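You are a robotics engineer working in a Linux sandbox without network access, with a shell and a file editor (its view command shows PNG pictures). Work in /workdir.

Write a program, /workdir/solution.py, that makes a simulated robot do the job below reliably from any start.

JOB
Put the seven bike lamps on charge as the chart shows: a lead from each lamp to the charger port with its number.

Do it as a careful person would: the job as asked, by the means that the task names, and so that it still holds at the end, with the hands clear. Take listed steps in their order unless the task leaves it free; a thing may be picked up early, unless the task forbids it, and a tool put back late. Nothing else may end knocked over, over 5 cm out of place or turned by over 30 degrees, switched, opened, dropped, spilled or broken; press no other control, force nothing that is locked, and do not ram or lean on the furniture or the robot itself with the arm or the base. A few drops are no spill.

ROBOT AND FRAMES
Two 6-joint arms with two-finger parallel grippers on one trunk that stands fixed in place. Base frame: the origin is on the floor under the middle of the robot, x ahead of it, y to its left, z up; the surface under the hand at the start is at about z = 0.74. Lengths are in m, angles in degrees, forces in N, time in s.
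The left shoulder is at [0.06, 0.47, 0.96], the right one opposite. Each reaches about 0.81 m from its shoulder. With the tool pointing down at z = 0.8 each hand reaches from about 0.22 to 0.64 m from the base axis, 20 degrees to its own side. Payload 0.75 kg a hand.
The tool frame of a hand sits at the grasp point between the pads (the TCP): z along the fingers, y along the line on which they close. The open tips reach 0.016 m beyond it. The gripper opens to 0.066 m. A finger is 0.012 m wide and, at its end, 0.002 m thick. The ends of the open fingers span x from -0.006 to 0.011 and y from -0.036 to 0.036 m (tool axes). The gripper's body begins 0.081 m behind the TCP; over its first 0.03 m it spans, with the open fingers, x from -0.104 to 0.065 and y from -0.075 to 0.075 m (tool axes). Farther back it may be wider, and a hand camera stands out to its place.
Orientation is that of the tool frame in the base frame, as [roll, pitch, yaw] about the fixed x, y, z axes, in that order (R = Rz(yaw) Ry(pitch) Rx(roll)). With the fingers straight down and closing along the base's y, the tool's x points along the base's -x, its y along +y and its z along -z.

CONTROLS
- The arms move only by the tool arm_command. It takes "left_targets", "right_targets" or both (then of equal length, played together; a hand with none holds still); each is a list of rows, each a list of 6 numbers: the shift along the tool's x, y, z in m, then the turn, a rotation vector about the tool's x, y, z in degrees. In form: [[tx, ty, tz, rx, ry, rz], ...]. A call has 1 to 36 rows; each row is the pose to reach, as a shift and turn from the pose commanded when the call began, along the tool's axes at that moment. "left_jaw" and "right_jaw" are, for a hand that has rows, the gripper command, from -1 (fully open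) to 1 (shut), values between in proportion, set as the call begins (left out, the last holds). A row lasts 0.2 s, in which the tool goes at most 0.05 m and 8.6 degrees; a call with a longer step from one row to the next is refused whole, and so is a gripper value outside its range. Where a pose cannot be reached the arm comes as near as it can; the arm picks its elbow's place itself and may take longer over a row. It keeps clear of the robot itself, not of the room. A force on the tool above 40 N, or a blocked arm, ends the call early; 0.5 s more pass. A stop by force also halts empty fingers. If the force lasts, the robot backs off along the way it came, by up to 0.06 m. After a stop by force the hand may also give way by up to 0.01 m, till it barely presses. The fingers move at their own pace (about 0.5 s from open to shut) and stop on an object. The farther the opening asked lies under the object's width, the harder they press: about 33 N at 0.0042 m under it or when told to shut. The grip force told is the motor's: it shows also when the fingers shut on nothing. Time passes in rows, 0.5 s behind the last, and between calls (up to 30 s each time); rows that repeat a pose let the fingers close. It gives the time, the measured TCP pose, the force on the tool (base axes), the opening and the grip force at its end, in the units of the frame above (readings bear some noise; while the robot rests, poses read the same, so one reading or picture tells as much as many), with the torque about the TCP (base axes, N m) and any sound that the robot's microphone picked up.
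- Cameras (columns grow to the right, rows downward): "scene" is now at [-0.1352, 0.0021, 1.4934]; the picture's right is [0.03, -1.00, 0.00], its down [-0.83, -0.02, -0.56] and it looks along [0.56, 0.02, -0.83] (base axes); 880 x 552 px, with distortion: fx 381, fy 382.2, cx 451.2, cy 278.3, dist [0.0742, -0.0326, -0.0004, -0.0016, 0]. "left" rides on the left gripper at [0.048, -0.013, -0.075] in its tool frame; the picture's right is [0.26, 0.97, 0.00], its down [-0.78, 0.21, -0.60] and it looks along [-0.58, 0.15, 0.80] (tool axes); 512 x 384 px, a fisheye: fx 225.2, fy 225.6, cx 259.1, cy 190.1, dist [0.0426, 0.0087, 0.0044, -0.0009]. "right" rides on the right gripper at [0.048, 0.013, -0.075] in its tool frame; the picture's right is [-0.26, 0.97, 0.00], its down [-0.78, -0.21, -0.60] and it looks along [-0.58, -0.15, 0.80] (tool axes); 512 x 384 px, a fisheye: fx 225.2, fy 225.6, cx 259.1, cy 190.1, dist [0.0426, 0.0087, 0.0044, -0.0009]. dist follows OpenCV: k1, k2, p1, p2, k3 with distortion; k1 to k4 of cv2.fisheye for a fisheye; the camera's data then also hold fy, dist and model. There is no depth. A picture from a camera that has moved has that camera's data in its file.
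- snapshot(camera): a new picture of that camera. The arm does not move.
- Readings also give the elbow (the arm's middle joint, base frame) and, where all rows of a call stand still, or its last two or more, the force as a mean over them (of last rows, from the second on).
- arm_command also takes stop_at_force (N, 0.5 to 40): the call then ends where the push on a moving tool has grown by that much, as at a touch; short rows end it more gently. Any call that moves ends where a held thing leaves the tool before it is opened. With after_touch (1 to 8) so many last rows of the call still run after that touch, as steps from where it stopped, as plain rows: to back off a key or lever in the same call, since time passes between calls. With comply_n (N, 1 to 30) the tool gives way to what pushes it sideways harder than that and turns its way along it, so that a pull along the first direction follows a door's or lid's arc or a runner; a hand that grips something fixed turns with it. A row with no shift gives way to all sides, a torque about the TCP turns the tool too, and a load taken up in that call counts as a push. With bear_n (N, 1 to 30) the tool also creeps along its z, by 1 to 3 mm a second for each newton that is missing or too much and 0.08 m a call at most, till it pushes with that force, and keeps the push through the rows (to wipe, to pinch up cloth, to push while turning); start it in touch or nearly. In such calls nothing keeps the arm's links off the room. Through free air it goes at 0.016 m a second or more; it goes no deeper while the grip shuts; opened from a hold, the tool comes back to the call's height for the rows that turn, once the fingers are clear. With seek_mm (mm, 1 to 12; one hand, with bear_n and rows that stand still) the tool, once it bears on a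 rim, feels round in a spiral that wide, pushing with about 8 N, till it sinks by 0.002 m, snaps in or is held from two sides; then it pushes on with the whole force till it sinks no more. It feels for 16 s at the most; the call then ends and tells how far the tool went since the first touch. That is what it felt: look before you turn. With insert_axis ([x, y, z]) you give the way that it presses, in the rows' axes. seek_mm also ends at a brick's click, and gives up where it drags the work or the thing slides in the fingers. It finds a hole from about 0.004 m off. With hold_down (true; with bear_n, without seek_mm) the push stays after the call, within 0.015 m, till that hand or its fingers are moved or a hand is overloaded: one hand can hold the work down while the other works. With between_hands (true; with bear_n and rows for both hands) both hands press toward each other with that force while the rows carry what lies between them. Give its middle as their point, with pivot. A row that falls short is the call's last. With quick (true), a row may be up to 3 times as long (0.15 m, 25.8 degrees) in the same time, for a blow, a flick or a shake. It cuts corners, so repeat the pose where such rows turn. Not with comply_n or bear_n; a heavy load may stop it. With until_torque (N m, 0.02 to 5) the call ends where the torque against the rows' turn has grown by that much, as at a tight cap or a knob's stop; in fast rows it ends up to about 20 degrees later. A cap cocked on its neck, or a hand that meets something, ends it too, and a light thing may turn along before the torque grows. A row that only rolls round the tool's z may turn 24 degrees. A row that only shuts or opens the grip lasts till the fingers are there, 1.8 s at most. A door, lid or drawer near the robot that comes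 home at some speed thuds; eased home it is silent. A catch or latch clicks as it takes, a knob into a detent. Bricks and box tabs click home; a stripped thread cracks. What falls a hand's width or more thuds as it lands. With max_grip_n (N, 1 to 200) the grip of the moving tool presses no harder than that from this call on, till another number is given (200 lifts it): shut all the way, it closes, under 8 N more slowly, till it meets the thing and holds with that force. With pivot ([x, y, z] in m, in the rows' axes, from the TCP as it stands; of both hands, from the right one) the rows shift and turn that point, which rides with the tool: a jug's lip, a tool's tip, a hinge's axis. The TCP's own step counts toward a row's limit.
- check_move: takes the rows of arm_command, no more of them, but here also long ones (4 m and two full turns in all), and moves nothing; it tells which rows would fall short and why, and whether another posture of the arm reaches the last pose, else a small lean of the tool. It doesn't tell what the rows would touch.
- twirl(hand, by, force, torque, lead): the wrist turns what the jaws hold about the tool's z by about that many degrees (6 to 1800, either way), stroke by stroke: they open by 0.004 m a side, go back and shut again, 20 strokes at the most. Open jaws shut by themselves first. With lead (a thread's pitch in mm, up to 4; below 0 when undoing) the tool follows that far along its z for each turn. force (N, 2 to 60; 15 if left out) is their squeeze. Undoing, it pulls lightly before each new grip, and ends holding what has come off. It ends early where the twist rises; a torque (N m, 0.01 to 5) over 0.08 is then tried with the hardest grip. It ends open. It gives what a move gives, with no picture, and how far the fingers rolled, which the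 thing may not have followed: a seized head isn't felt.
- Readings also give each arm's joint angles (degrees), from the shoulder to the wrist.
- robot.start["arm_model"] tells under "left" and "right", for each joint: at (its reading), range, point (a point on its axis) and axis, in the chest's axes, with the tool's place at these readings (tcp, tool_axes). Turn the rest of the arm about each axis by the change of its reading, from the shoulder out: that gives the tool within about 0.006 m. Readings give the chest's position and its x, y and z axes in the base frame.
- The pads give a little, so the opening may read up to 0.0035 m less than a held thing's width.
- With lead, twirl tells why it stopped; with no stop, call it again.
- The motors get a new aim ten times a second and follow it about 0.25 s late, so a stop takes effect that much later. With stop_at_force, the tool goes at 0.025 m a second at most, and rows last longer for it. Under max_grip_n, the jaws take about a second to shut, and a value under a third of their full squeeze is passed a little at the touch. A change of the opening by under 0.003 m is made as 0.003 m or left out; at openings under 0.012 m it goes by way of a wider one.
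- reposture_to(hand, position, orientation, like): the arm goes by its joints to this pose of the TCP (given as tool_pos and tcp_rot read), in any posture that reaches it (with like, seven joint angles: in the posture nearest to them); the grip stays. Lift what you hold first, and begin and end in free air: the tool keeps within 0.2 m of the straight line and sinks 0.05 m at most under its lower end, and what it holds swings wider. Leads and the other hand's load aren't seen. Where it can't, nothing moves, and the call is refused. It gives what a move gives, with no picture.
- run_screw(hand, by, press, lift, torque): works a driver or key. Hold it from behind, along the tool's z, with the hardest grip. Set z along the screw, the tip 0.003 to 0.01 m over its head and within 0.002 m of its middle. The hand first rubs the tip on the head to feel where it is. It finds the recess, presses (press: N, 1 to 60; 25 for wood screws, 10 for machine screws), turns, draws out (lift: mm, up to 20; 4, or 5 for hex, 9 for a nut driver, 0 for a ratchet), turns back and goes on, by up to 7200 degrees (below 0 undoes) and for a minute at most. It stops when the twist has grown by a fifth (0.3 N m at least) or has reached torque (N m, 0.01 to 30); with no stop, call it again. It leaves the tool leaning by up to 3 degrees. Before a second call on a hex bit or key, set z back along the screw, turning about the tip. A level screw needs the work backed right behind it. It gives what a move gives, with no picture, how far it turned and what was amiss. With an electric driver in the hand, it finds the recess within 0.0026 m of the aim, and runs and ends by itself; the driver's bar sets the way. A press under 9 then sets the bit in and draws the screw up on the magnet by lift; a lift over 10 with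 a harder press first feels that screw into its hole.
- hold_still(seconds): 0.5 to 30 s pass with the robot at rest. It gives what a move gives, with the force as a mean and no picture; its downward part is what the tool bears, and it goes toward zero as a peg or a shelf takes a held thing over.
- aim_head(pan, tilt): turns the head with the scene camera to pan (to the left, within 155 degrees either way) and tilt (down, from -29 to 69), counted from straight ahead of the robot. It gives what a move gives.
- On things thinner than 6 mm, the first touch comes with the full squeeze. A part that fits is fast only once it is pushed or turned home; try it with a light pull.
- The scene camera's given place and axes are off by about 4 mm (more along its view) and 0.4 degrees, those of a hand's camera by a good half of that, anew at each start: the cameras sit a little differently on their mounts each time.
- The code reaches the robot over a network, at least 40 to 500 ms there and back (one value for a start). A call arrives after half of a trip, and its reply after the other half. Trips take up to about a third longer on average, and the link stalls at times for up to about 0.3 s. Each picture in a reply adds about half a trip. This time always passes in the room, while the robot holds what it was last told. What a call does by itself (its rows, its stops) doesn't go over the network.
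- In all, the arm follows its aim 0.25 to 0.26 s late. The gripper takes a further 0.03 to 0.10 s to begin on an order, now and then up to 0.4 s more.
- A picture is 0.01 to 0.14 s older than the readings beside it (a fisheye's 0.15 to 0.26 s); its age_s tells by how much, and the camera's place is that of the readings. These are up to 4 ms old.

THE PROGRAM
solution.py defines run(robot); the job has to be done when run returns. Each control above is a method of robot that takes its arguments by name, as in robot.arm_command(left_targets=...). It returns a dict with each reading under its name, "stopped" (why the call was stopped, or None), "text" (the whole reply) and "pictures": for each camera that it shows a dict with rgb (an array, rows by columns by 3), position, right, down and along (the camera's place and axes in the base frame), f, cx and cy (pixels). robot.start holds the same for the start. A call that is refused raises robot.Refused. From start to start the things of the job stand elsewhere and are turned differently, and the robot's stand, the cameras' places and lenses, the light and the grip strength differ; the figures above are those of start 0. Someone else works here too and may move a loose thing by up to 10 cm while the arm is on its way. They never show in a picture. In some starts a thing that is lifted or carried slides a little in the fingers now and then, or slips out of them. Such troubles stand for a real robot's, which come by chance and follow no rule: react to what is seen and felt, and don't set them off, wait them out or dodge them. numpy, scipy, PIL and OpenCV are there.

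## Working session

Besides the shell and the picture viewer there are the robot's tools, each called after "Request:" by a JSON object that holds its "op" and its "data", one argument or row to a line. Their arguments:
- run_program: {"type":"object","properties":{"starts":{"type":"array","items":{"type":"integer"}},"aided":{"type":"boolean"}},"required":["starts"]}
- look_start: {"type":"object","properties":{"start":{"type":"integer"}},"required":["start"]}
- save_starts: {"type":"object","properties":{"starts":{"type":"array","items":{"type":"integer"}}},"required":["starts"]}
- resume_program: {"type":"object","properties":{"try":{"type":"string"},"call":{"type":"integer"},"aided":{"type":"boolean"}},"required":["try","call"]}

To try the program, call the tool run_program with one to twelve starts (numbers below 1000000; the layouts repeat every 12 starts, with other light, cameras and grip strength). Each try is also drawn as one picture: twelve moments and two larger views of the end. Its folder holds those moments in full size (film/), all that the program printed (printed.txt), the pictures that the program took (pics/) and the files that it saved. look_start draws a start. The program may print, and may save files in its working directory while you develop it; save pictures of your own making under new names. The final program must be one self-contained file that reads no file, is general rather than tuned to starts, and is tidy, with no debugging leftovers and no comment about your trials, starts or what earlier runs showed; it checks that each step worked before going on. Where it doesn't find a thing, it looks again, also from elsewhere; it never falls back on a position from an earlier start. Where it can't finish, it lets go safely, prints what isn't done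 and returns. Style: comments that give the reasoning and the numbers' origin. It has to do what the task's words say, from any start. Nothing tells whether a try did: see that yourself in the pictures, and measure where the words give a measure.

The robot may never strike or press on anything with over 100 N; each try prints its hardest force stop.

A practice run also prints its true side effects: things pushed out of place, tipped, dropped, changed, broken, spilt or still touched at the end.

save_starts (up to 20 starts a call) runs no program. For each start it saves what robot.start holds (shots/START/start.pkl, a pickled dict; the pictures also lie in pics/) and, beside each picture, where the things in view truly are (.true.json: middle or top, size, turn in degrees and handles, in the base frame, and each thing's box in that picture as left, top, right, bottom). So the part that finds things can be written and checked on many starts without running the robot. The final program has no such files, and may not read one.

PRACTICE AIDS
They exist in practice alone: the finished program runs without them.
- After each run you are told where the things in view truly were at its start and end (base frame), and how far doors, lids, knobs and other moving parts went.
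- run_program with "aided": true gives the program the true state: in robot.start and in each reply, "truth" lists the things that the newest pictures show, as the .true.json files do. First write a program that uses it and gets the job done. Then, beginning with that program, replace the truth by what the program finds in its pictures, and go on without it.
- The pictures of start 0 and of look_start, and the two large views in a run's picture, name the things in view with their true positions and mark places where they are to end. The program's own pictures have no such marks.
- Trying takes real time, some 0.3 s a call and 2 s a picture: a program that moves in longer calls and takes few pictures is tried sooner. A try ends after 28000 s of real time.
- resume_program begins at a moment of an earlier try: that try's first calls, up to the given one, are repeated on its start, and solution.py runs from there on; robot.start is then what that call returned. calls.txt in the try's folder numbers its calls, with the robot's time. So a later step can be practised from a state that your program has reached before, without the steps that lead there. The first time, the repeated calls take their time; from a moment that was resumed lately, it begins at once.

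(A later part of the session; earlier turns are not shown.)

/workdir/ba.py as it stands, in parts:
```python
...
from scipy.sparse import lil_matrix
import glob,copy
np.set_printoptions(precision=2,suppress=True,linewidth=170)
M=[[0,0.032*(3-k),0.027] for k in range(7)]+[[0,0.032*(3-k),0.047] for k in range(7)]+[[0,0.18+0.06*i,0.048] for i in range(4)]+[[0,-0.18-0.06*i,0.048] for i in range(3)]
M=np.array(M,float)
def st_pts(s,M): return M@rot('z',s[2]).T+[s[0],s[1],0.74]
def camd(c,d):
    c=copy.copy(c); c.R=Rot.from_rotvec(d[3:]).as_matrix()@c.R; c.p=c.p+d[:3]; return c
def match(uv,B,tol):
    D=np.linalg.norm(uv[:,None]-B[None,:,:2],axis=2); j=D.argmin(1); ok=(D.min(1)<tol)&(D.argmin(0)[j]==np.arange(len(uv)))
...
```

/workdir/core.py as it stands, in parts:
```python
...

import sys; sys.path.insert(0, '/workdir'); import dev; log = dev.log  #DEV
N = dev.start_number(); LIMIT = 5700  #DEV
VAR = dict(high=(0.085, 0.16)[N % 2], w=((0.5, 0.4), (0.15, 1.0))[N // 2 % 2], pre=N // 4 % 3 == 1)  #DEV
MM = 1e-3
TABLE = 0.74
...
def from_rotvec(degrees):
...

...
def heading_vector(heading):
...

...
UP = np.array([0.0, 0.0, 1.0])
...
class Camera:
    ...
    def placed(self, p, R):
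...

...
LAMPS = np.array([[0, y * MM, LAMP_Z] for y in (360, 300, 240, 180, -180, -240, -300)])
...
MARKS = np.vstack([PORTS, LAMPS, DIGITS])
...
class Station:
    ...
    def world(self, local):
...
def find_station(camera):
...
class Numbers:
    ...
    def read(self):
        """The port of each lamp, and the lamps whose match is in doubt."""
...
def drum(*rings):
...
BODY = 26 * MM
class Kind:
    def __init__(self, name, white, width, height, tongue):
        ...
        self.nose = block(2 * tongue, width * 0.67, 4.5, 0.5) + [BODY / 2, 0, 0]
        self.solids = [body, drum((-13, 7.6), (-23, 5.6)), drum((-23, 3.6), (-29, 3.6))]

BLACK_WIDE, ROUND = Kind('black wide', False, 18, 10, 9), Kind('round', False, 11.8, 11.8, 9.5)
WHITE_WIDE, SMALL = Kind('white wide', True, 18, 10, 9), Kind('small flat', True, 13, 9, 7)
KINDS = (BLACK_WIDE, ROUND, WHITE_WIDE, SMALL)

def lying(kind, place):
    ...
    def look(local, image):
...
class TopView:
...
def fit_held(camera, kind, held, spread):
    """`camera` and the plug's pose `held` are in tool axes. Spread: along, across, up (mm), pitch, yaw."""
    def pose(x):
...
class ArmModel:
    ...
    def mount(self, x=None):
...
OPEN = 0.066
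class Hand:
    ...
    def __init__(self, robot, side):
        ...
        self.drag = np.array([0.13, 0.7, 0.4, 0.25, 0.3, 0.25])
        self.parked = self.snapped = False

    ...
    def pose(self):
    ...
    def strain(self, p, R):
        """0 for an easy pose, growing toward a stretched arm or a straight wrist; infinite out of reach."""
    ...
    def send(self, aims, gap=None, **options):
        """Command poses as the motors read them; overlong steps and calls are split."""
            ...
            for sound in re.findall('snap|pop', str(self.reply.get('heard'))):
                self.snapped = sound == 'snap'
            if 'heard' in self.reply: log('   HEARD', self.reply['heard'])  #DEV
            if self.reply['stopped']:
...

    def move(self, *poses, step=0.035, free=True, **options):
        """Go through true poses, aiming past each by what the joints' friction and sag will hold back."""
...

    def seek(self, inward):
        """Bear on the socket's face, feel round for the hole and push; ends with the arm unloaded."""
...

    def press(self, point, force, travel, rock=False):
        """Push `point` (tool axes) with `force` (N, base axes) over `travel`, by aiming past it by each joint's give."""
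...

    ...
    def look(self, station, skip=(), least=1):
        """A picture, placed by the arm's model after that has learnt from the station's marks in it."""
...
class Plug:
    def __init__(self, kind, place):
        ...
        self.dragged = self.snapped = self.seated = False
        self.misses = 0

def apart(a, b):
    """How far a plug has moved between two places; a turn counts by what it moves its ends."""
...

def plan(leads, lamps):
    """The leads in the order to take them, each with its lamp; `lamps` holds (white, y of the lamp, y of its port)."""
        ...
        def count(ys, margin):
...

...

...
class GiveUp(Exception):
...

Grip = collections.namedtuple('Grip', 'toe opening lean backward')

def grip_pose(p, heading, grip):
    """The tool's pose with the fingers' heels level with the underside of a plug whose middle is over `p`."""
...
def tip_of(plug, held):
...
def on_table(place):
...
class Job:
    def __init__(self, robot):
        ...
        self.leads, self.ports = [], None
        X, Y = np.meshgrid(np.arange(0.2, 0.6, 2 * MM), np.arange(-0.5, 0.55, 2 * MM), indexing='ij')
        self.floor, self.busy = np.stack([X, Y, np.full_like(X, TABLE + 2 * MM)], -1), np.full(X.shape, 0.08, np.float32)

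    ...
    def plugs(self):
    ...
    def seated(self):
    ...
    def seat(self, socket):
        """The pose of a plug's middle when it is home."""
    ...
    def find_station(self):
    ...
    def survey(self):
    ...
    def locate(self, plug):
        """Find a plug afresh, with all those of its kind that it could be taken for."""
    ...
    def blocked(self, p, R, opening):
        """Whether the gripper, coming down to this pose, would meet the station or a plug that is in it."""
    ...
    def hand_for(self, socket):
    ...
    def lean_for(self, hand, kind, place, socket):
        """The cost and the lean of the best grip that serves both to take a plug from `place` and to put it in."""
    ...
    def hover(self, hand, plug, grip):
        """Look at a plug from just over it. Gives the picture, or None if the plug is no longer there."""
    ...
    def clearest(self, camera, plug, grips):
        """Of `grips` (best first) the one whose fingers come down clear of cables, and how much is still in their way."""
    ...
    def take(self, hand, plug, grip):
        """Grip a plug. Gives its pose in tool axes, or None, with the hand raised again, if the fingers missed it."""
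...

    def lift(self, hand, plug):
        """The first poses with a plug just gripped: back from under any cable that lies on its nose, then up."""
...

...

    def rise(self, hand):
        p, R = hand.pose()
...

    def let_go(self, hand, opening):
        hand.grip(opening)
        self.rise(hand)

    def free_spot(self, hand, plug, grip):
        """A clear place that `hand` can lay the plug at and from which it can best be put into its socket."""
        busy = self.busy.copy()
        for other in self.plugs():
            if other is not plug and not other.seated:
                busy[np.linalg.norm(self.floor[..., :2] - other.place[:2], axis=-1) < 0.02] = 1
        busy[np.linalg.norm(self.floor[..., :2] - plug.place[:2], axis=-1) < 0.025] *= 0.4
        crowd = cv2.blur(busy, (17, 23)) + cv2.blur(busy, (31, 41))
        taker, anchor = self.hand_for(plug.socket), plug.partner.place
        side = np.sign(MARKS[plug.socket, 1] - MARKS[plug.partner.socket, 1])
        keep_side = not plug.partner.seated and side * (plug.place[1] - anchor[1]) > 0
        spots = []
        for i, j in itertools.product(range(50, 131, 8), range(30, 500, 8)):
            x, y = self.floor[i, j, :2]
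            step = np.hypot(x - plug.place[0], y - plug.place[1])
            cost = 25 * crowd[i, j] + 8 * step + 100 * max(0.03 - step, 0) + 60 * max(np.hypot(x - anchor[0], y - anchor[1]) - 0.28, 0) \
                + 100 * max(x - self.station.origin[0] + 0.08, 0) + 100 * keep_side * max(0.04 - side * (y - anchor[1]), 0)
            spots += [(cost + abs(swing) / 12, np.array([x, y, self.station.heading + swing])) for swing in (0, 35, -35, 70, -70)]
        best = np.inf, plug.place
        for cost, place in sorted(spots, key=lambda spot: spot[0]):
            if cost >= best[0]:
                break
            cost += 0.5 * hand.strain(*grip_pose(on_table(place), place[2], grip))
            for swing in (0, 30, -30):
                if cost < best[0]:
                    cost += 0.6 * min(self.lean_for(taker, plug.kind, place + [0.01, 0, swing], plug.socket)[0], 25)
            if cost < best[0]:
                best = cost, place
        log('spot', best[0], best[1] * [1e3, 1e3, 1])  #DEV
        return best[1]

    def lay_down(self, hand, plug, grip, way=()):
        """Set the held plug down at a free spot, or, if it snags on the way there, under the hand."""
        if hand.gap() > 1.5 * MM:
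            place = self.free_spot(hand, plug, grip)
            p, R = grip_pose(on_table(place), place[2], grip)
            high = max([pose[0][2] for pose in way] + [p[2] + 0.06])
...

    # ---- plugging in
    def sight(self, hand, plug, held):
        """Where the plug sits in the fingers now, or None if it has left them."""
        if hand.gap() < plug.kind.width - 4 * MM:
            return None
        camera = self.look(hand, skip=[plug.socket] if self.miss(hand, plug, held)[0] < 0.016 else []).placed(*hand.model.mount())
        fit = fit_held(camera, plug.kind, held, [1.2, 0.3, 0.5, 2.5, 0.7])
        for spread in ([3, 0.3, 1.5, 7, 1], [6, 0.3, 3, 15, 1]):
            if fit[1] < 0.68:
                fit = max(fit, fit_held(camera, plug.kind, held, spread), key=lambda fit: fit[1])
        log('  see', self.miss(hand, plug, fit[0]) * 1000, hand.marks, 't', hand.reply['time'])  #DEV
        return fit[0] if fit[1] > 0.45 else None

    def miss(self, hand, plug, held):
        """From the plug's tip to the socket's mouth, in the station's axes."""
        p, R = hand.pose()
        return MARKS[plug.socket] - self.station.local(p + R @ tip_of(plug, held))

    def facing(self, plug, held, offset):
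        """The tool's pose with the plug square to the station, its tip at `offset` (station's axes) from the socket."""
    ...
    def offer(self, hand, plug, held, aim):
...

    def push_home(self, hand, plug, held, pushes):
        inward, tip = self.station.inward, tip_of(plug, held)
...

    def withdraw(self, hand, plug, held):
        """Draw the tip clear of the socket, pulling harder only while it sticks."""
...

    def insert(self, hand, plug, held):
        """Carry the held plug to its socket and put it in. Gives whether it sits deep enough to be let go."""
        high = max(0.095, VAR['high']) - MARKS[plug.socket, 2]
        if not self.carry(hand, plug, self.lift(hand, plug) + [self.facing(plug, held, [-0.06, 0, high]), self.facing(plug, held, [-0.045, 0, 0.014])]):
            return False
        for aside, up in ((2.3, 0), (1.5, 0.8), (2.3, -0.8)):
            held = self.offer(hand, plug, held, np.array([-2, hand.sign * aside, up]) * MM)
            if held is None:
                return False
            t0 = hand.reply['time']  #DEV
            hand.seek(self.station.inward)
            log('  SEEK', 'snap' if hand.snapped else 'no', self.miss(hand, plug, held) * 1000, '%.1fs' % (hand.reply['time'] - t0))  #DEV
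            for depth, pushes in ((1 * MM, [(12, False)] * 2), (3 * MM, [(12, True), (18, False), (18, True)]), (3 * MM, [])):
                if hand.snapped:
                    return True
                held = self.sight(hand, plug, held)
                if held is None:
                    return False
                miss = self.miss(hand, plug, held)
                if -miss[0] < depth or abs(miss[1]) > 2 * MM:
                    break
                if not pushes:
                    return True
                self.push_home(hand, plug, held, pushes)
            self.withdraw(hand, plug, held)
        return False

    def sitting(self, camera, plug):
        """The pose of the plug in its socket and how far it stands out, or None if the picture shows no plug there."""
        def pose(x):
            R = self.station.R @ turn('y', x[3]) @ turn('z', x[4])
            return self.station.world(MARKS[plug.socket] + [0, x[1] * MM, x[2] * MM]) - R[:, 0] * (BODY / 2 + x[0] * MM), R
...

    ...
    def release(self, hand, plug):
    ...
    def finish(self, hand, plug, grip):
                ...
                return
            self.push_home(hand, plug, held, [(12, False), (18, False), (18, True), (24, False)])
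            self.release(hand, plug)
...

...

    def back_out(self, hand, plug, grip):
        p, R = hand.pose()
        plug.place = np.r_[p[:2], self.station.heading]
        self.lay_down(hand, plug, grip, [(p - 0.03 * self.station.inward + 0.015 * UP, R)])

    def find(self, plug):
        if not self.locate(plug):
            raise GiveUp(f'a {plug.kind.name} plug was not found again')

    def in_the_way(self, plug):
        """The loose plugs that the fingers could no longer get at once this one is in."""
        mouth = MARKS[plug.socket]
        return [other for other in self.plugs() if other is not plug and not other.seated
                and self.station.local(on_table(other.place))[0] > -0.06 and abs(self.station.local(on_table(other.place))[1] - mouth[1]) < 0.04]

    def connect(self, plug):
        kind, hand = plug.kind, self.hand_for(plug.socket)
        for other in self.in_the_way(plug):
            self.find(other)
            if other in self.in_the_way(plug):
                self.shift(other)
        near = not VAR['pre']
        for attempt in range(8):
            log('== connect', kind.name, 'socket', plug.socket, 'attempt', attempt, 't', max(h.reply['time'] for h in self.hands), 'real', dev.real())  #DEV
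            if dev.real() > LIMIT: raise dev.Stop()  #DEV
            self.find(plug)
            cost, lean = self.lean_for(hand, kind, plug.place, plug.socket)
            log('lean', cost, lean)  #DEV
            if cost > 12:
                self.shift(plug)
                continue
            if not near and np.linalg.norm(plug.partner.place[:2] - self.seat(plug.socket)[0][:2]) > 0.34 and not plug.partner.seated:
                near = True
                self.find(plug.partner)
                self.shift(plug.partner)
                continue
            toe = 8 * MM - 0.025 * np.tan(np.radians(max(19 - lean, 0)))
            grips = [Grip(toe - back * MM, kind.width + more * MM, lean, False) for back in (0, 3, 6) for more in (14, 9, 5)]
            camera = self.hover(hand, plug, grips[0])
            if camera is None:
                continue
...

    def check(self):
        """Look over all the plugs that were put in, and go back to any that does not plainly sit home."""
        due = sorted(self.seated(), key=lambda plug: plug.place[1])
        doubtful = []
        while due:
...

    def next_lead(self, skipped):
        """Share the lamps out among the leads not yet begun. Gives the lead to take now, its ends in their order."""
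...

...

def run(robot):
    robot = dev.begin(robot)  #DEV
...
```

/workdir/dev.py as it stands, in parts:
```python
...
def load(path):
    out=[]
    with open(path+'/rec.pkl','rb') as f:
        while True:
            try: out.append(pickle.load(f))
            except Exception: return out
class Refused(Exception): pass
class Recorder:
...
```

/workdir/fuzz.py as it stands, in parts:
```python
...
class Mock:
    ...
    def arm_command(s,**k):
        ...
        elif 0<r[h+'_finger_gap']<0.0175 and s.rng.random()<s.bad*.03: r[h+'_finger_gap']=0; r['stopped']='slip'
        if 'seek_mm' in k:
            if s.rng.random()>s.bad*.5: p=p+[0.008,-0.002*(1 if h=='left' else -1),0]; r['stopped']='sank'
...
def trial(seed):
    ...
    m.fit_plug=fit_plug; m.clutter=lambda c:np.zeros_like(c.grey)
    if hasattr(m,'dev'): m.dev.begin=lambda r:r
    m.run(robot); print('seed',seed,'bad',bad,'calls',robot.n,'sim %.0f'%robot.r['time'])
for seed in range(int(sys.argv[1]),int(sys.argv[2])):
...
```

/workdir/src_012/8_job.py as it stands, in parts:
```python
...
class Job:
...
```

```bash
cd /workdir; mkdir -p src_014 && cp src/*.py src_014/; python - <<'E'
import re
def sub(path, a, b, n=1):
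    s=open(path).read(); assert s.count(a)>=1,(path,a); open(path,'w').write(s.replace(a,b) if n==0 else s.replace(a,b,n))
def between(path, a, b, new):
    s=open(path).read(); i=s.index(a); j=s.index(b,i) if b else len(s); open(path,'w').write(s[:i]+new+s[j:])

sub('src/1_geometry.py',"""import sys; sys.path.insert(0, '/workdir'); import dev; log = dev.log  #DEV
N = dev.start_number(); LIMIT = 5700  #DEV
VAR = dict(high=(0.085, 0.16)[N % 2], w=((0.5, 0.4), (0.15, 1.0))[N // 2 % 2], pre=N // 4 % 3 == 1)  #DEV
""","""#DEVLIB
N = dev.start_number(); LIMIT = 7200  #DEV
VAR = dict(probe=N % 2 == 0)  #DEV
""")
H='src/6_hand.py'
sub(H,"self.parked = self.snapped = False","self.parked = self.snapped = self.popped = False")
sub(H,"""                self.snapped = sound == 'snap'
""","""                self.popped |= sound == 'pop' and not self.snapped
                self.snapped = sound == 'snap'
""")
between(H,"    def seek(self, inward):","    def press(",'''    def bear(self, inward, force, rows=3, **options):
        """Let the robot push along `inward` by itself. That moves its aim on by an unknown way, so unload() must follow."""
        self.send([self.aim] * rows, bear_n=force, insert_axis=(self.pose()[1].T @ inward).tolist(), **options)

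    def unload(self, inward):
        """End a push. Any stop sets the aim to the measured pose, and a small step on against the contact brings one."""
        if not self.reply['stopped']:
            p, R = self.aim
            self.send([(p + k * 3 * MM * inward, R) for k in (1, 2, 3)], stop_at_force=0.5)
            if not self.reply['stopped']:
                log('   NO RESYNC')  #DEV
                self.aim = self.aim[0] + 0.013 * inward, R

''')
T='src/7_track.py'
sub(T,"        self.misses = 0\n","        self.misses = 0\n        self.roll, self.odd_gap = 40, 0\n")
between(T,"def plan(leads, lamps):",None,'''def covered(place, span, face):
    """How far (above 0) a loose plug lies within the loop of a lead that is plugged in at the two y of `span`."""
    inside = min(place[1] - min(span), max(span) - place[1])
    return inside + 0.025 - 0.4 * max(face - 0.06 - place[0], 0)

def plan(leads, spans, face):
    """Leads of one colour in the order to take them, each with its lamp; `spans` holds each lamp's (y of port, y of lamp)."""
    def cost(lead, lamp, others):
        depths = np.array([covered(plug.place, spans[lamp], face) for other in others for plug in other])
        return np.clip(depths / 0.02, 0, 1) @ (1 + depths / 0.1) + 10 * sum((plug.place[1] - y) ** 2 for plug, y in zip(lead, spans[lamp]))

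    @functools.cache
    def best(leads, lamps):
        ways = [(cost(lead, lamp, leads - {lead}), (lead, lamp), best(leads - {lead}, lamps - {lamp})) for lead in leads for lamp in lamps]
        return min(((now + later, [step] + steps) for now, step, (later, steps) in ways), key=lambda way: way[0], default=(0, []))
    return best(frozenset(leads), frozenset(spans))[1]
''')
J='src/8_job.py'
sub(J,"np.arange(-0.5, 0.55, 2 * MM)","np.arange(-0.5, 0.62, 2 * MM)")
between(J,"    def lift(self, hand, plug):","    def rise(self",'''    def route(self, hand, plug, goal, tow):
        """The way for a plug just gripped: back from under any cable on its nose, up, and across to behind the pose `goal`."""
        (p, R), (to, R_to) = hand.pose(), goal
        back, aside = -heading_vector(plug.place[2]), to[1] - plug.partner.place[1]
        poses = [(p + 0.012 * UP + 0.02 * back, R)]
        if tow and not plug.partner.seated and abs(aside) > CABLE:
            lane, beyond = self.station.origin[0] - 0.225, 0.06 * np.sign(aside) * (to[2] > TABLE + 0.025)
            return poses + [(np.array([lane, p[1], TABLE + 0.07]), R), (np.array([lane, to[1] + beyond, TABLE + 0.07]), R_to)] \\
                + [(np.array([to[0] - 0.02, to[1], TABLE + 0.09]), R_to)]
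        high = TABLE + np.clip(0.06 + 0.4 * np.linalg.norm((to - p)[:2]), 0.09, 0.15)
        return poses + [(np.r_[(p + 0.025 * back)[:2], high], R), (np.array([to[0] - 0.025, to[1], high]), R_to)]

    def carry(self, hand, plug, poses):
        """Gives whether the plug came along all the way. A loose other end trails after it."""
        arrived = hand.move(*poses, step=0.03)
        plug.place = np.r_[hand.pose()[0][:2], plug.place[2]]
        for p, _ in poses if arrived and not plug.partner.seated else ():
            trail = plug.partner.place[:2] - (p[:2] - [0.04, 0])
            if np.linalg.norm(trail) > CABLE + 0.02:
                plug.partner.place = np.r_[plug.partner.place[:2] - trail * (1 - (CABLE + 0.02) / np.linalg.norm(trail)), np.degrees(np.arctan2(trail[1], trail[0]))]
        return arrived and hand.gap() > 1.5 * MM

''')
sub(J,"Grip = collections.namedtuple","CABLE = 0.37\nGrip = collections.namedtuple")
between(J,"    def let_go(self","    # ---- plugging in",'''    def let_go(self, hand, opening):
        hand.grip(opening)
        p, R = hand.pose()
        hand.move((p - 0.03 * R[:, 2], R), (np.r_[(p - 0.03 * R[:, 2])[:2], max(p[2] + 0.03, TABLE + 0.10)], R))

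    def free_spot(self, hand, plug, grip, wish):
        """A clear place that `hand` can lay the plug at: near `wish`, or without one where it can best be taken for its socket."""
        busy = self.busy.copy()
        for other in self.plugs():
            if other is not plug and not other.seated:
                busy[np.linalg.norm(self.floor[..., :2] - other.place[:2], axis=-1) < 0.02] = 1
        busy[np.linalg.norm(self.floor[..., :2] - plug.place[:2], axis=-1) < 0.025] *= 0.4
        crowd = cv2.blur(busy, (17, 23)) + cv2.blur(busy, (31, 41))
        anchor, side = plug.partner.place, np.sign(MARKS[plug.socket, 1] - MARKS[plug.partner.socket, 1])
        keep_side = not plug.partner.seated and side * (plug.place[1] - anchor[1]) > 0
        spots = []
        for i, j in itertools.product(range(50, 131, 6), range(35, 530, 6)):
            x, y = self.floor[i, j, :2]
            step = np.hypot(x - plug.place[0], y - plug.place[1])
            cost = 25 * crowd[i, j] + 100 * max(x - self.station.origin[0] + 0.08, 0) + 100 * keep_side * max(0.04 - side * (y - anchor[1]), 0) \\
                + 60 * plug.partner.seated * max(np.hypot(x - anchor[0], y - anchor[1]) - 0.28, 0) \\
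                + (8 * step + 100 * max(0.03 - step, 0) if wish is None else np.hypot(25 * (x - wish[0]), 90 * (y - wish[1])))
            spots += [(cost + abs(swing) / 12, np.array([x, y, self.station.heading + swing])) for swing in (0, 35, -35, 70, -70)]
        best, taker = (np.inf, plug.place), self.hand_for(plug.socket)
        for cost, place in sorted(spots, key=lambda spot: spot[0]):
            if cost >= best[0]:
                break
            cost += 0.5 * hand.strain(*grip_pose(on_table(place), place[2], grip))
            for swing in (0, 30, -30) if wish is None else ():
                if cost < best[0]:
                    cost += 0.6 * min(self.lean_for(taker, plug.kind, place + [0.01, 0, swing], plug.socket)[0], 25)
            if cost < best[0]:
                best = cost, place
        log('spot', '%.1f' % best[0], best[1] * [1e3, 1e3, 1], wish)  #DEV
        return best[1]

    def tipping(self, hand, plug, grip):
        """The roll with which to let go of a flat plug that was gripped on its edge or across its corners, so that it falls flat."""
        kind, gap = plug.kind, hand.gap()
        if kind is ROUND or grip.toe < -BODY / 2 or gap < kind.height - 2 * MM or kind.fits(gap):
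            return 0
        if abs(gap - plug.odd_gap) < 1.2 * MM:
            plug.roll = -plug.roll
        plug.odd_gap = gap
        log('   tip', plug.roll)  #DEV
        return plug.roll

    def lay_down(self, hand, plug, grip, wish=None):
        """Set the held plug down at a free spot, or, if it snags on the way there, under the hand."""
        if hand.gap() > 1.5 * MM:
            roll, place = self.tipping(hand, plug, grip), self.free_spot(hand, plug, grip, wish)
            p, R = grip_pose(on_table(place), place[2], grip)
            if self.carry(hand, plug, self.route(hand, plug, (p, R), tow=wish is None) + [(p + 0.02 * UP, R)]):
                plug.place = place
            else:
                at, R = hand.pose()
                p, roll = np.array([min(at[0], self.station.origin[0] - 0.07), at[1], p[2]]), 0
            if hand.gap() > 1.5 * MM:
                tipped = from_rotvec(roll * heading_vector(place[2]))
                middle = np.r_[p[:2], TABLE + plug.kind.height / 2]
                hand.move((middle + tipped @ (p - middle) + (9 if roll else 1) * MM * UP, tipped @ R), step=0.006, free=False)
        self.let_go(hand, min(max(hand.gap(), plug.kind.height) + 8 * MM, OPEN))
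        plug.dragged = True
        self.robot.snapshot(camera='scene')  #DEV

    def shift(self, plug, wish=None):
        """Move a plug that is out of its hand's reach, hemmed in or under a cable to a better place. Gives whether it was gripped."""
        log('-- shift', plug.kind.name, wish)  #DEV
        kind, options = plug.kind, []
        for hand, lean, backward in itertools.product(self.hands, (10, 18, 26, 34), (False, True)):
            for toe in (5 * MM, -14 * MM, -35 * MM):
                grip = Grip(toe - 10 * MM * backward, kind.width + 9 * MM, lean, backward)
                p, R = grip_pose(on_table(plug.place), plug.place[2], grip)
                if not self.blocked(p, R, grip.opening):
                    there = 0 if wish is None else min(hand.strain(*grip_pose(on_table(wish), self.station.heading, grip)), 10)
                    options.append((hand.strain(p, R) + there + ((lean - 22) / 12) ** 2 + 6 * backward + (5 * MM - toe) / (8 * MM), hand, grip))
        cost, hand, grip = min(options, key=lambda option: option[0], default=(np.inf, None, None))
        if np.isinf(cost):
            raise GiveUp(f'a {kind.name} plug lies out of reach')
        camera = self.hover(hand, plug, grip)
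        if camera is None:
            return False
        toes = [5, 11, -1, 16, -14, -24, -35]
        toes = toes[plug.misses % 7:] + toes[:plug.misses % 7]
        grips = [grip._replace(toe=(toe - 10 * grip.backward) * MM, opening=kind.width + more * MM) for toe in toes for more in (14, 9, 5)]
        grip = self.clearest(camera, plug, grips)[0]
        if self.take(hand, plug, grip) is None:
            plug.misses += 1
            return False
        self.lay_down(hand, plug, grip, wish)
        return True

''')
between(J,"    def sight(self","    def miss(self",'''    def sight(self, hand, plug, held):
        """Where the plug sits in the fingers now, or None if it has left them. Black on black shows nothing new."""
        if hand.gap() < plug.kind.width - 4 * MM:
            return None
        camera = self.look(hand, skip=[plug.socket] if self.miss(hand, plug, held)[0] < 0.016 else []).placed(*hand.model.mount())
        fit = fit_held(camera, plug.kind, held, [1.2, 0.3, 0.5, 2.5, 0.7])
        for spread in ([3, 0.3, 1.5, 7, 1], [6, 0.3, 3, 15, 1]):
            if fit[1] < 0.68:
                wider = fit_held(camera, plug.kind, held, spread)
                fit = wider if wider[1] > max(fit[1] + 0.04, 0.56) else fit
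        held = fit[0] if fit[1] > 0.5 else held
        log('  see', self.miss(hand, plug, held) * 1000, hand.marks, 't', hand.reply['time'])  #DEV
        return held

''')
between(J,"    def push_home(self","    def withdraw(self",'''    def entered(self, hand, plug, held):
        """On the rim the tip stays out and slides on sideways; in the socket it is held in line."""
        miss = self.miss(hand, plug, held)
        return miss[0] < -1.5 * MM and abs(miss[1]) < 1.5 * MM

    def push_home(self, hand, plug, held):
        inward, tip = self.station.inward, tip_of(plug, held)
        for force in (15, 23):
            t0 = hand.reply['time']  #DEV
            hand.bear(inward, force, rows=8)
            log('  BEAR', force, 'snap' if hand.snapped else 'no', self.miss(hand, plug, held) * 1000, hand.reply[hand.side + '_wrist_force'], '%.1fs' % (hand.reply['time'] - t0))  #DEV
            if hand.snapped or not self.entered(hand, plug, held):
                break
        hand.unload(inward)
        for force in (18, 24):
            if not hand.snapped and self.entered(hand, plug, held):
                hand.press(tip, force * inward, 3 * MM * inward, rock=True)
                log('  press', force, True, self.miss(hand, plug, held) * 1000, hand.reply[hand.side + '_wrist_force'])  #DEV
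        if not hand.reply['stopped']:
            hand.press(tip, 0 * inward, 0.01 * MM * inward)

''')
between(J,"    def insert(self","    def sitting(self",'''    def insert(self, hand, plug, held):
        """Carry the held plug to its socket and put it in. Gives whether it sits deep enough to be let go."""
        inward, standoff = self.station.inward, self.facing(plug, held, [-0.045, 0, 0.014])
        if not self.carry(hand, plug, self.route(hand, plug, standoff, tow=True) + [standoff]):
            return False
        for aside, up in ((2.3, 0), (1.5, 0.8), (2.3, -0.8)):
            held = self.offer(hand, plug, held, np.array([-2, hand.sign * aside, up]) * MM)
            if held is None:
                return False
            t0 = hand.reply['time']  #DEV
            if VAR['probe']:
                hand.bear(inward, 6, rows=9)
                log('  PROBE', 'snap' if hand.snapped else 'no', self.miss(hand, plug, held) * 1000, hand.reply[hand.side + '_wrist_force'], '%.1fs' % (hand.reply['time'] - t0))  #DEV
            if not (hand.snapped or self.entered(hand, plug, held)):
                hand.bear(inward, 14, seek_mm=3)
                log('  SEEK', 'snap' if hand.snapped else 'no', self.miss(hand, plug, held) * 1000, '%.1fs' % (hand.reply['time'] - t0))  #DEV
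            if hand.snapped or not self.entered(hand, plug, held):
                hand.unload(inward)
            else:
                self.push_home(hand, plug, held)
            if hand.snapped:
                return True
            held = self.sight(hand, plug, held)
            if held is None:
                return False
            if self.entered(hand, plug, held) and -self.miss(hand, plug, held)[0] > plug.kind.tongue - 5 * MM:
                return True
            self.withdraw(hand, plug, held)
        return False

''')
sub(J,"self.push_home(hand, plug, held, [(12, False), (18, False), (18, True), (24, False)])","self.push_home(hand, plug, held)")
between(J,"    def back_out(self","    def check(self",'''    def back_out(self, hand, plug, grip):
        plug.place = np.r_[hand.pose()[0][:2], self.station.heading]
        self.lay_down(hand, plug, grip)

    def find(self, plug):
        if not self.locate(plug):
            raise GiveUp(f'a {plug.kind.name} plug was not found again')

    def span(self, lead):
        return [self.seat(plug.socket)[0][1] for plug in lead]

    def move_to(self, plug, wish):
        for _ in range(3):
            self.find(plug)
            if np.linalg.norm(plug.place[:2] - wish) < 0.012 or self.shift(plug, wish):
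                return

    def make_room(self, lead):
        """Move aside the loose leads that this one would come to lie on, each without crossing its two ends the wrong way."""
        span, face = self.span(lead), self.station.origin[0]
        for other in self.leads:
            if other is lead or any(plug.seated for plug in other) or max(covered(plug.place, span, face) for plug in other) < 0.008:
                continue
            y = np.mean([plug.place[1] for plug in other])
            stray = other[0].kind.white and y > min(span) + 0.07 and y > self.station.origin[1] + 0.09
            side = 1 if stray or y > np.mean(span) else -1
            edge = self.station.world(LAMPS[0])[1] + 0.095 if stray else side * max(side * end for end in span) + side * 0.035
            inner, outer = sorted(other, key=lambda plug: side * MARKS[plug.socket, 1])
            stays = not stray and covered(inner.place, span, face) < 0
            edge = inner.place[1] if stays else edge
            log('ROOM', other[0].kind.name, 'stray' if stray else '', side, edge, [plug.place * [1e3, 1e3, 1] for plug in other])  #DEV
            for plug, wish in ((outer, edge + side * 0.045), (inner, edge)):
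                if side * (wish - plug.place[1]) > 0.012 and (plug is outer or not stays):
                    self.move_to(plug, np.array([face - 0.115 if stray else min(plug.place[0], face - 0.09), wish]))

    def connect(self, plug):
        kind, hand = plug.kind, self.hand_for(plug.socket)
        for attempt in range(8):
            log('== connect', kind.name, 'socket', plug.socket, 'attempt', attempt, 't', max(h.reply['time'] for h in self.hands), 'real', dev.real())  #DEV
            if dev.real() > LIMIT: raise dev.Stop()  #DEV
            if any(hand.popped for hand in self.hands):
                self.check()
            self.find(plug)
            cost, lean = self.lean_for(hand, kind, plug.place, plug.socket)
            log('lean', cost, lean)  #DEV
            if cost > 12:
                self.shift(plug)
                continue
            toe = 8 * MM - 0.025 * np.tan(np.radians(max(19 - lean, 0)))
            grips = [Grip(toe - back * MM, kind.width + more * MM, lean, False) for back in (0, 3, 6) for more in (14, 9, 5)]
            camera = self.hover(hand, plug, grips[0])
            if camera is None:
                continue
            grip, in_the_way = self.clearest(camera, plug, grips)
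            if in_the_way > 15 and (attempt % 3 < 2 or np.isinf(in_the_way)):
                self.shift(plug)
                continue
            held = self.take(hand, plug, grip)
            if held is None:
                plug.misses += 1
                if plug.misses % 2 == 0:
                    self.shift(plug)
            elif not kind.fits(hand.gap()):
                self.lay_down(hand, plug, grip)
            elif not self.insert(hand, plug, held):
                self.back_out(hand, plug, grip)
            else:
                self.release(hand, plug)
                self.finish(hand, plug, grip)
                if plug.seated:
                    self.robot.snapshot(camera='scene')  #DEV
                    return
        raise GiveUp(f'a {kind.name} plug would not go in')

''')
sub(J,"""        due = sorted(self.seated(), key=lambda plug: plug.place[1])
""","""        log('CHECK')  #DEV
        for hand in self.hands:
            hand.popped = False
        due = sorted(self.seated(), key=lambda plug: plug.place[1])
""")
between(J,"    def next_lead(self","def run(robot)",'''    def next_lead(self, tried):
        """Share the lamps out among the leads not yet begun, and give the lead to take now: black ones first."""
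        begun = [lead for lead in self.leads if any(plug.seated for plug in lead)]
        queue = list(begun)
        for white, lamps in ((False, range(4)), (True, range(4, 7))):
            spans = {lamp: (self.seat(self.ports[lamp])[0][1], self.seat(7 + lamp)[0][1]) for lamp in lamps if all(end.socket != 7 + lamp for _, end in begun)}
            for lead, lamp in plan([lead for lead in self.leads if lead not in begun and lead[0].kind.white == white], spans, self.station.origin[0]):
                lead[0].socket, lead[1].socket = self.ports[lamp], 7 + lamp
                queue.append(lead)
        log('plan', [(lead[0].kind.name[0], round(float(lead[0].place[1]), 2), int(lead[0].socket) + 1) for lead in queue[len(begun):]])  #DEV
        return next((lead for lead in queue if lead not in tried and not all(plug.seated for plug in lead)), None)

    def in_order(self, lead):
        """The loose ends of a lead in the order to put them in."""
        def cost(plug):
            aside = self.seat(plug.socket)[0][1] - plug.partner.place[1]
            crosses = aside * (MARKS[plug.socket, 1] - MARKS[plug.partner.socket, 1]) < 0
            return max(0.09 - abs(aside), 0) / 0.03 + max(abs(aside) - 0.26, 0) / 0.05 + 20 * (crosses and plug.kind.white) + 0.3 * (plug is lead[1])
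        return sorted((plug for plug in lead if not plug.seated), key=cost)

    def work(self):
        self.find_station()
        self.survey()
        for _ in range(3):
            tried = []
            for lead in iter(lambda: self.next_lead(tried), None):
                tried.append(lead)
                try:
                    self.make_room(lead)
                    for plug in self.in_order(lead):
                        self.connect(plug)
                except GiveUp as reason:
                    print('Put off:', reason)
                    log('PUT OFF', reason)  #DEV
            self.check()
            if len(self.seated()) == 14:
                return

''')
sub('src/4_plugs.py',"""drum((-23, 3.6), (-29, 3.6))]
""","""drum((-23, 3.6), (-29, 3.6))]

    def fits(self, gap):
        \"\"\"Whether the fingers' opening is that of this plug held flat by its sides; the pads give by 1.3 mm.\"\"\"
        return abs(gap + 1.3 * MM - self.width) < 0.9 * MM
""")
E
cat > devlib.py <<'E'
import os, pickle, time, sys
np.set_printoptions(precision=1, suppress=True, linewidth=220)
class dev:
    class Stop(BaseException): pass
    T0, rec, file = time.time(), None, None
    real = staticmethod(lambda: int(time.time() - dev.T0))
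    @staticmethod
    def start_number():
        try: return int(os.getcwd().split('start')[-1])
        except ValueError: return 0
    @staticmethod
    def begin(robot):
        try: dev.file = open('log.txt', 'w')
        except OSError: return robot
        dev.rec = dev.Recorder(robot); return dev.rec
    class Recorder:
        def __init__(s, robot):
            s.robot, s.n, s.start, s.Refused = robot, 0, robot.start, robot.Refused; s.put(('start', {}, s.start, 0))
        def put(s, e):
            with open('rec%03d.pkl' % (s.n // 80), 'ab') as f: pickle.dump(e, f)
        def __getattr__(s, name):
            def call(**k):
                t = time.time(); s.n += 1
                try: r = getattr(s.robot, name)(**k)
                except s.Refused as x: s.put((name, k, str(x), 0)); raise
                s.put((name, k, r, time.time() - t)); return r
            return call
def log(*a):
    if dev.file: print('%4d' % dev.rec.n, *a, file=dev.file, flush=True)
E
cat > build.sh <<'E'
cd /workdir; cat src/[0-9]*.py | sed -e '/^#DEVLIB/{r devlib.py' -e 'd}' > core.py; cp core.py solution.py
E
python - <<'E'
s=open('/workdir/dev.py').read()
s=s.replace("""    with open(path+'/rec.pkl','rb') as f:
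        while True:
            try: out.append(pickle.load(f))
            except Exception: return out
""","""    import glob
    for name in sorted(glob.glob(path+'/rec*.pkl')):
        with open(name,'rb') as f:
            while True:
                try: out.append(pickle.load(f))
                except Exception: break
    return out
""")
open('/workdir/dev.py','w').write(s)
s=open('/workdir/fuzz.py').read()
s=s.replace("if 'seek_mm' in k:","if 'bear_n' in k and 'seek_mm' not in k:\n            if s.rng.random()>.5: r['heard']='snap'\n        elif 'seek_mm' in k:")
s=s.replace("if hasattr(m,'dev'): m.dev.begin=lambda r:r","if hasattr(m,'dev'): m.dev.begin=lambda r:r\n    if len(sys.argv)>4: m.log=lambda *a: print(*a) if str(a[0])[:4] in ('plan','ROOM','== c','-- s','spot','PUT ') else None")
open('/workdir/fuzz.py','w').write(s)
E
sh build.sh; timeout 500 python fuzz.py 0 1 /workdir/solution.py v 2>&1 | cut -c1-200 | tail -50
```

```text
plan [('b', 0.14, 1), ('b', 0.04, 4), ('b', -0.15, 3), ('b', 0.35, 2), ('w', -0.06, 7), ('w', -0.27, 5), ('w', 0.24, 6)]
ROOM black wide  1 0.35 [array([453.7, 350. , -16.1]), array([453.7, 310. , -16.1])]
-- shift round [0.4 0.4]
spot 4.8 [432. 398.   0.] [0.4 0.4]
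ROOM white wide stray 1 0.46499999999999997 [array([394.1, 240. , -33.8]), array([394.1, 200. , -33.8])]
-- shift white wide [0.4 0.5]
spot 5.2 [420. 506.   0.] [0.4 0.5]
-- shift small flat [0.4 0.5]
spot 5.6 [432. 458.   0.] [0.4 0.5]
== connect round socket 8 attempt 0 t 54.4 real 0
== connect black wide socket 0 attempt 0 t 83.3 real 0
plan [('b', 0.35, 2), ('b', 0.04, 4), ('b', -0.15, 3), ('w', -0.06, 7), ('w', -0.27, 5), ('w', 0.51, 6)]
== connect black wide socket 1 attempt 0 t 111.19999999999999 real 0
== connect round socket 7 attempt 0 t 140.1 real 0
plan [('b', 0.04, 4), ('b', -0.15, 3), ('w', -0.06, 7), ('w', -0.27, 5), ('w', 0.51, 6)]
== connect round socket 9 attempt 0 t 166.4 real 0
== connect black wide socket 3 attempt 0 t 195.50000000000003 real 0
plan [('b', -0.15, 3), ('w', -0.06, 7), ('w', -0.27, 5), ('w', 0.51, 6)]
== connect black wide socket 2 attempt 0 t 221.20000000000005 real 0
-- shift black wide None
spot 7.0 [372.  14.   0.] None
== connect black wide socket 2 attempt 1 t 243.00000000000003 real 1
== connect round socket 10 attempt 0 t 273.0 real 1
-- shift round None
spot 5.8 [372.  14.   0.] None
== connect round socket 10 attempt 1 t 294.6 real 2
plan [('w', -0.06, 7), ('w', -0.27, 5), ('w', 0.51, 6)]
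== connect small flat socket 12 attempt 0 t 325.4 real 2
== connect white wide socket 6 attempt 0 t 354.59999999999997 real 2
plan [('w', -0.27, 5), ('w', 0.51, 6)]
== connect white wide socket 4 attempt 0 t 384.7 real 2
== connect small flat socket 13 attempt 0 t 413.2 real 2
plan [('w', 0.51, 6)]
== connect small flat socket 11 attempt 0 t 439.9 real 2
-- shift small flat None
spot 7.5 [300.  26.   0.] None
== connect small flat socket 11 attempt 1 t 460.1 real 4
== connect white wide socket 5 attempt 0 t 492.09999999999997 real 4
plan []
seated 14 {'probe': True} real 4
seed 0 bad 0 calls 283 sim 546
  cpu 5
```

```bash
cd /workdir; cat > /tmp/ed.py <<'E'
def sub(path, a, b, n=1):
    path='/workdir/src/'+path; s=open(path).read(); assert s.count(a)>=1,(path,a); open(path,'w').write(s.replace(a,b) if n==0 else s.replace(a,b,n))
def between(path, a, b, new):
    path='/workdir/src/'+path; s=open(path).read(); i=s.index(a); j=s.index(b,i) if b else len(s); open(path,'w').write(s[:i]+new+s[j:])
G,O,S,P,M,H,T,J='1_geometry.py','2_outlines.py','3_station.py','4_plugs.py','5_model.py','6_hand.py','7_track.py','8_job.py'
E
cp /tmp/ed.py ed.py; python - <<'E'
from ed import *
between(T,"    def cost(lead, lamp, others):","    @functools.cache",'''    def cost(lead, lamp, others, later):
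        depths = np.array([covered(plug.place, spans[lamp], face) for other in others for plug in other])
        barred = sum(min(spans[lamp]) < y < max(spans[lamp]) for other in later for y in spans[other])
        return np.clip(depths / 0.02, 0, 1) @ (1 + depths / 0.1) + 0.2 * barred + 10 * sum((plug.place[1] - y) ** 2 for plug, y in zip(lead, spans[lamp]))

''')
sub(T,"cost(lead, lamp, leads - {lead}), (lead","cost(lead, lamp, leads - {lead}, lamps - {lamp}), (lead")
between(J,"    def route(self","    def carry(self",'''    def route(self, hand, plug, goal, tow_to=None):
        """The way for a plug just gripped: back from under any cable on its nose, up, and across to behind the pose `goal`."""
        (p, R), (to, R_to) = hand.pose(), goal
        back = -heading_vector(plug.place[2])
        poses = [(p + 0.012 * UP + 0.02 * back, R)]
        if tow_to is not None and not plug.partner.seated and abs(to[1] - plug.partner.place[1]) > CABLE:
            lane = self.station.origin[0] - 0.225
            return poses + [(np.array([lane, p[1], TABLE + 0.07]), R), (np.array([lane, tow_to, TABLE + 0.07]), R_to), (np.array([to[0] - 0.02, to[1], TABLE + 0.08]), R_to)]
        high = TABLE + np.clip(0.06 + 0.4 * np.linalg.norm((to - p)[:2]), 0.09, 0.15)
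        return poses + [(np.r_[(p + 0.025 * back)[:2], high], R), (np.array([to[0] - 0.025, to[1], high]), R_to)]

''')
sub(J,"self.route(hand, plug, (p, R), tow=wish is None)","self.route(hand, plug, (p, R), p[1] if wish is None else None)")
sub(J,"""        if not self.carry(hand, plug, self.route(hand, plug, standoff, tow=True) + [standoff]):""","""        here, there = self.span((plug, plug.partner))
        if not self.carry(hand, plug, self.route(hand, plug, standoff, there + 0.31 * np.sign(here - there)) + [standoff]):""")
sub(J,"        for other in self.leads:\n            if other is lead","        for other in sorted(self.leads, key=lambda other: not other[0].kind.white):\n            if other is lead")
E
sh build.sh; cat > plan.py <<'E'
import sys; sys.path.insert(0,'/workdir')
import core, json, glob, pickle, types, numpy as np
from core import *
for s in range(12):
    T=json.load(open(glob.glob(f'shots/{s}/pics/*scene*true*')[0]))['things']
    leads=[];names={}
    for i in [i for i,t in enumerate(T) if 'lead' in t['name']]:
        w='white' in T[i]['name']
        if i+2<len(T) and 'plug' in T[i+1]['name']: a,b=T[i+1]['centre'],T[i+2]['centre']
        else: c=T[i]['centre']; a=[c[0]+.1,c[1]+.02]; b=[c[0]+.1,c[1]-.02]
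        leads.append((Plug(WHITE_WIDE if w else BLACK_WIDE,np.r_[a[:2],0]),Plug(SMALL if w else ROUND,np.r_[b[:2],0])))
    if len(leads)<7: leads.append((Plug(WHITE_WIDE,np.r_[.43,-.26,0]),Plug(SMALL,np.r_[.43,-.30,0])))
    for a,b in leads: a.partner,b.partner=b,a
    for w in (0,1):
        for n,l in enumerate(sorted([l for l in leads if l[0].kind.white==w],key=lambda l:-l[0].place[1])):
            names[l]='BW'[w]+str(n+1); names[l[0]]=names[l]+'w'; names[l[1]]=names[l]+'e'
    J=Job(types.SimpleNamespace(start=pickle.load(open('shots/0/start.pkl','rb')))); J.station=Station(.5205,.01,0); J.ports=np.array([1,0,3,2,5,6,4]); J.leads=leads
    out=[]
    def move_to(plug,wish): out.append('(%s %.2f>%.2f)'%(names[plug],plug.place[1],wish[1])); plug.place=np.r_[wish,0]
    J.move_to=move_to
    for lead in iter(lambda:J.next_lead([]),None):
        J.make_room(lead); o=J.in_order(lead); out.append('%s>%d'%(names[o[0]],lead[0].socket+1))
        for p in o: p.seated=True
    print(s,' '.join(out))
E
python plan.py
```

```text
0 (W1w 0.22>0.51) (W1e 0.18>0.46) B2w>3 B1w>1 B3w>2 B4w>4 W2e>7 W1e>6 W3w>5
1 (W1w 0.26>0.51) (W1e 0.22>0.46) B2e>1 B4w>3 B3e>4 B1w>2 W2e>7 W1e>6 W3w>5
2 (W1w 0.24>0.51) (W1e 0.20>0.46) B2e>1 B1w>2 B3e>3 B4w>4 W2e>7 W1e>6 W3w>5
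3 (B3w 0.04>-0.04) B2w>3 (W1w 0.24>0.51) (W1e 0.20>0.46) B1w>1 B3w>2 B4w>4 W2e>7 W1e>6 W3w>5
4 (W1w 0.26>0.51) (W1e 0.22>0.46) B2e>1 B3e>3 B1w>2 B4w>4 W2e>7 W1e>6 W3w>5
5 (W1w 0.23>0.51) (W1e 0.19>0.46) B2e>1 (W2e -0.01>-0.04) (W2w 0.03>0.01) B3e>3 B1w>2 (W2e -0.04>-0.07) (W2w 0.01>-0.03) B4w>4 W2e>7 W1e>6 W3w>5
6 (W1w 0.30>0.51) (W1e 0.26>0.46) B2e>1 B3e>3 B4w>4 B1w>2 W2e>7 W1e>6 W3w>5
7 (W1w 0.27>0.51) (W1e 0.23>0.46) (B2w 0.14>0.05) B3e>1 B2e>3 B1w>2 B4w>4 W2e>7 W1e>6 W3w>5
8 (W1w 0.24>0.51) (W1e 0.20>0.46) (B1e 0.31>0.39) B2e>1 B1w>2 B3e>3 B4w>4 W2e>7 W1e>6 W3w>5
9 (W1w 0.23>0.51) (W1e 0.19>0.46) B2e>1 B3e>3 B1w>2 B4w>4 W2e>7 W1e>6 W3w>5
10 (W1w 0.24>0.51) (W1e 0.20>0.46) B2e>1 B1w>2 B3e>3 B4w>4 W2e>7 W1e>6 W3w>5
11 (W1w 0.23>0.51) (W1e 0.19>0.46) B2w>3 B1w>1 B3w>2 B4w>4 W2e>7 W1e>6 W3w>5
```

```bash
cd /workdir; python - <<'E'
from ed import *
sub(T,"""        return np.clip(depths / 0.02, 0, 1) @ (1 + depths / 0.1) + 0.2 * barred + 10 * sum((plug.place[1] - y) ** 2 for plug, y in zip(lead, spans[lamp]))""",
"""        ways = np.array([plug.place[1] - y for plug, y in zip(lead, spans[lamp])])
        return np.clip(depths / 0.02, 0, 1) @ (1 + depths / 0.1) + 0.2 * barred + 10 * ways @ ways + 1.5 * len(others) * (np.abs(ways).max() > 0.3)""")
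between(J,"    def make_room(self","    def connect(self",'''    def make_room(self, lead):
        """Move aside the loose leads that this one would come to lie on, each without crossing its two ends the wrong way."""
        face = self.station.origin[0]
        for other in sorted(self.leads, key=lambda other: -other[0].kind.white - other[0].place[1]):
            waits = other[0].kind.white and not lead[0].kind.white
            span = [y for black in self.leads if not black[0].kind.white for y in self.span(black)] if waits else self.span(lead)
            if other is lead or any(plug.seated for plug in other) or max(covered(plug.place, span, face) for plug in other) < 0.008:
                continue
            y = np.mean([plug.place[1] for plug in other])
            stray = waits and y > min(span) + 0.08
            side = 1 if stray or y > np.mean(span) else -1
            inner, outer = sorted(other, key=lambda plug: side * MARKS[plug.socket, 1])
            stays = not stray and covered(inner.place, span, face) < 0
            edge = inner.place[1] if stays else side * (max(side * end for end in span) + (0.095 if stray else 0.035))
            log('ROOM', other[0].kind.name, 'stray' if stray else '', side, edge, [plug.place * [1e3, 1e3, 1] for plug in other])  #DEV
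            for plug, wish in ((outer, edge + side * 0.045), (inner, edge)):
                if side * (wish - plug.place[1]) > 0.012:
                    self.move_to(plug, np.array([face - 0.115 if stray else min(plug.place[0], face - 0.09), wish]))

''')
E
sh build.sh; python plan.py; timeout 500 python fuzz.py 0 9 2>&1 | cut -c1-160 | tail -40
```

```text
0 (W1w 0.22>0.51) (W1e 0.18>0.46) (B1e 0.30>0.39) B2e>1 B3e>3 B1w>2 B4w>4 W2e>7 W3w>5 W1e>6
1 (W1w 0.26>0.51) (W1e 0.22>0.46) B2e>1 B1w>2 B3e>3 B4w>4 W2e>7 W3w>5 W1e>6
2 (W1w 0.24>0.51) (W1e 0.20>0.46) B2e>1 B3e>3 B1w>2 B4w>4 W2e>7 W3w>5 W1e>6
3 (W1w 0.24>0.51) (W1e 0.20>0.46) (B2w 0.15>0.03) (B2e 0.11>0.07) B1w>1 B2e>2 B3e>3 B4w>4 W2e>7 W3w>5 W1e>6
4 (W1w 0.26>0.51) (W1e 0.22>0.46) B2e>1 B3e>3 B1w>2 B4w>4 W2e>7 W3w>5 W1e>6
5 (W1w 0.23>0.51) (W1e 0.19>0.46) (W2e -0.01>-0.07) (W2w 0.03>-0.03) B2e>1 B3e>3 B1w>2 B4w>4 W3w>7 W2e>5 W1e>6
6 (W1w 0.30>0.51) (W1e 0.26>0.46) B2e>1 B3e>3 B1w>2 B4w>4 W2e>7 W3w>5 W1e>6
7 (W1w 0.27>0.51) (W1e 0.23>0.46) (B2w 0.14>0.05) B3e>1 B2e>3 B1w>2 B4w>4 W2e>7 W3w>5 W1e>6
8 (W1w 0.24>0.51) (W1e 0.20>0.46) (B1e 0.31>0.39) B2e>1 B3e>3 B1w>2 B4w>4 W2e>7 W3w>5 W1e>6
9 (W1w 0.23>0.51) (W1e 0.19>0.46) B2e>1 B3e>3 B4w>4 B1w>2 W3w>7 W2e>5 W1e>6
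10 (W1w 0.24>0.51) (W1e 0.20>0.46) B2e>1 B1w>2 B3e>3 B4w>4 W3w>7 W2e>5 W1e>6
11 (W1w 0.23>0.51) (W1e 0.19>0.46) (B1e 0.28>0.37) B2e>1 B3e>3 B1w>2 B4w>4 W2e>7 W3w>5 W1e>6
seated 14 {'probe': True} real 6
seed 0 bad 0 calls 281 sim 538
  cpu 6
seated 14 {'probe': True} real 12
seed 1 bad 0.2 calls 328 sim 633
  cpu 7
seated 14 {'probe': True} real 29
seed 2 bad 0.5 calls 520 sim 985
  cpu 17
seated 14 {'probe': True} real 35
seed 3 bad 0 calls 272 sim 517
  cpu 5
seated 14 {'probe': True} real 40
seed 4 bad 0.2 calls 295 sim 561
  cpu 5
seated 14 {'probe': True} real 46
seed 5 bad 0.5 calls 414 sim 791
  cpu 6
seated 14 {'probe': True} real 52
seed 6 bad 0 calls 281 sim 530
  cpu 6
seated 14 {'probe': True} real 61
seed 7 bad 0.2 calls 349 sim 664
  cpu 9
Put off: a round plug was not found again
seated 14 {'probe': True} real 66
seed 8 bad 0.5 calls 454 sim 885
  cpu 6
```

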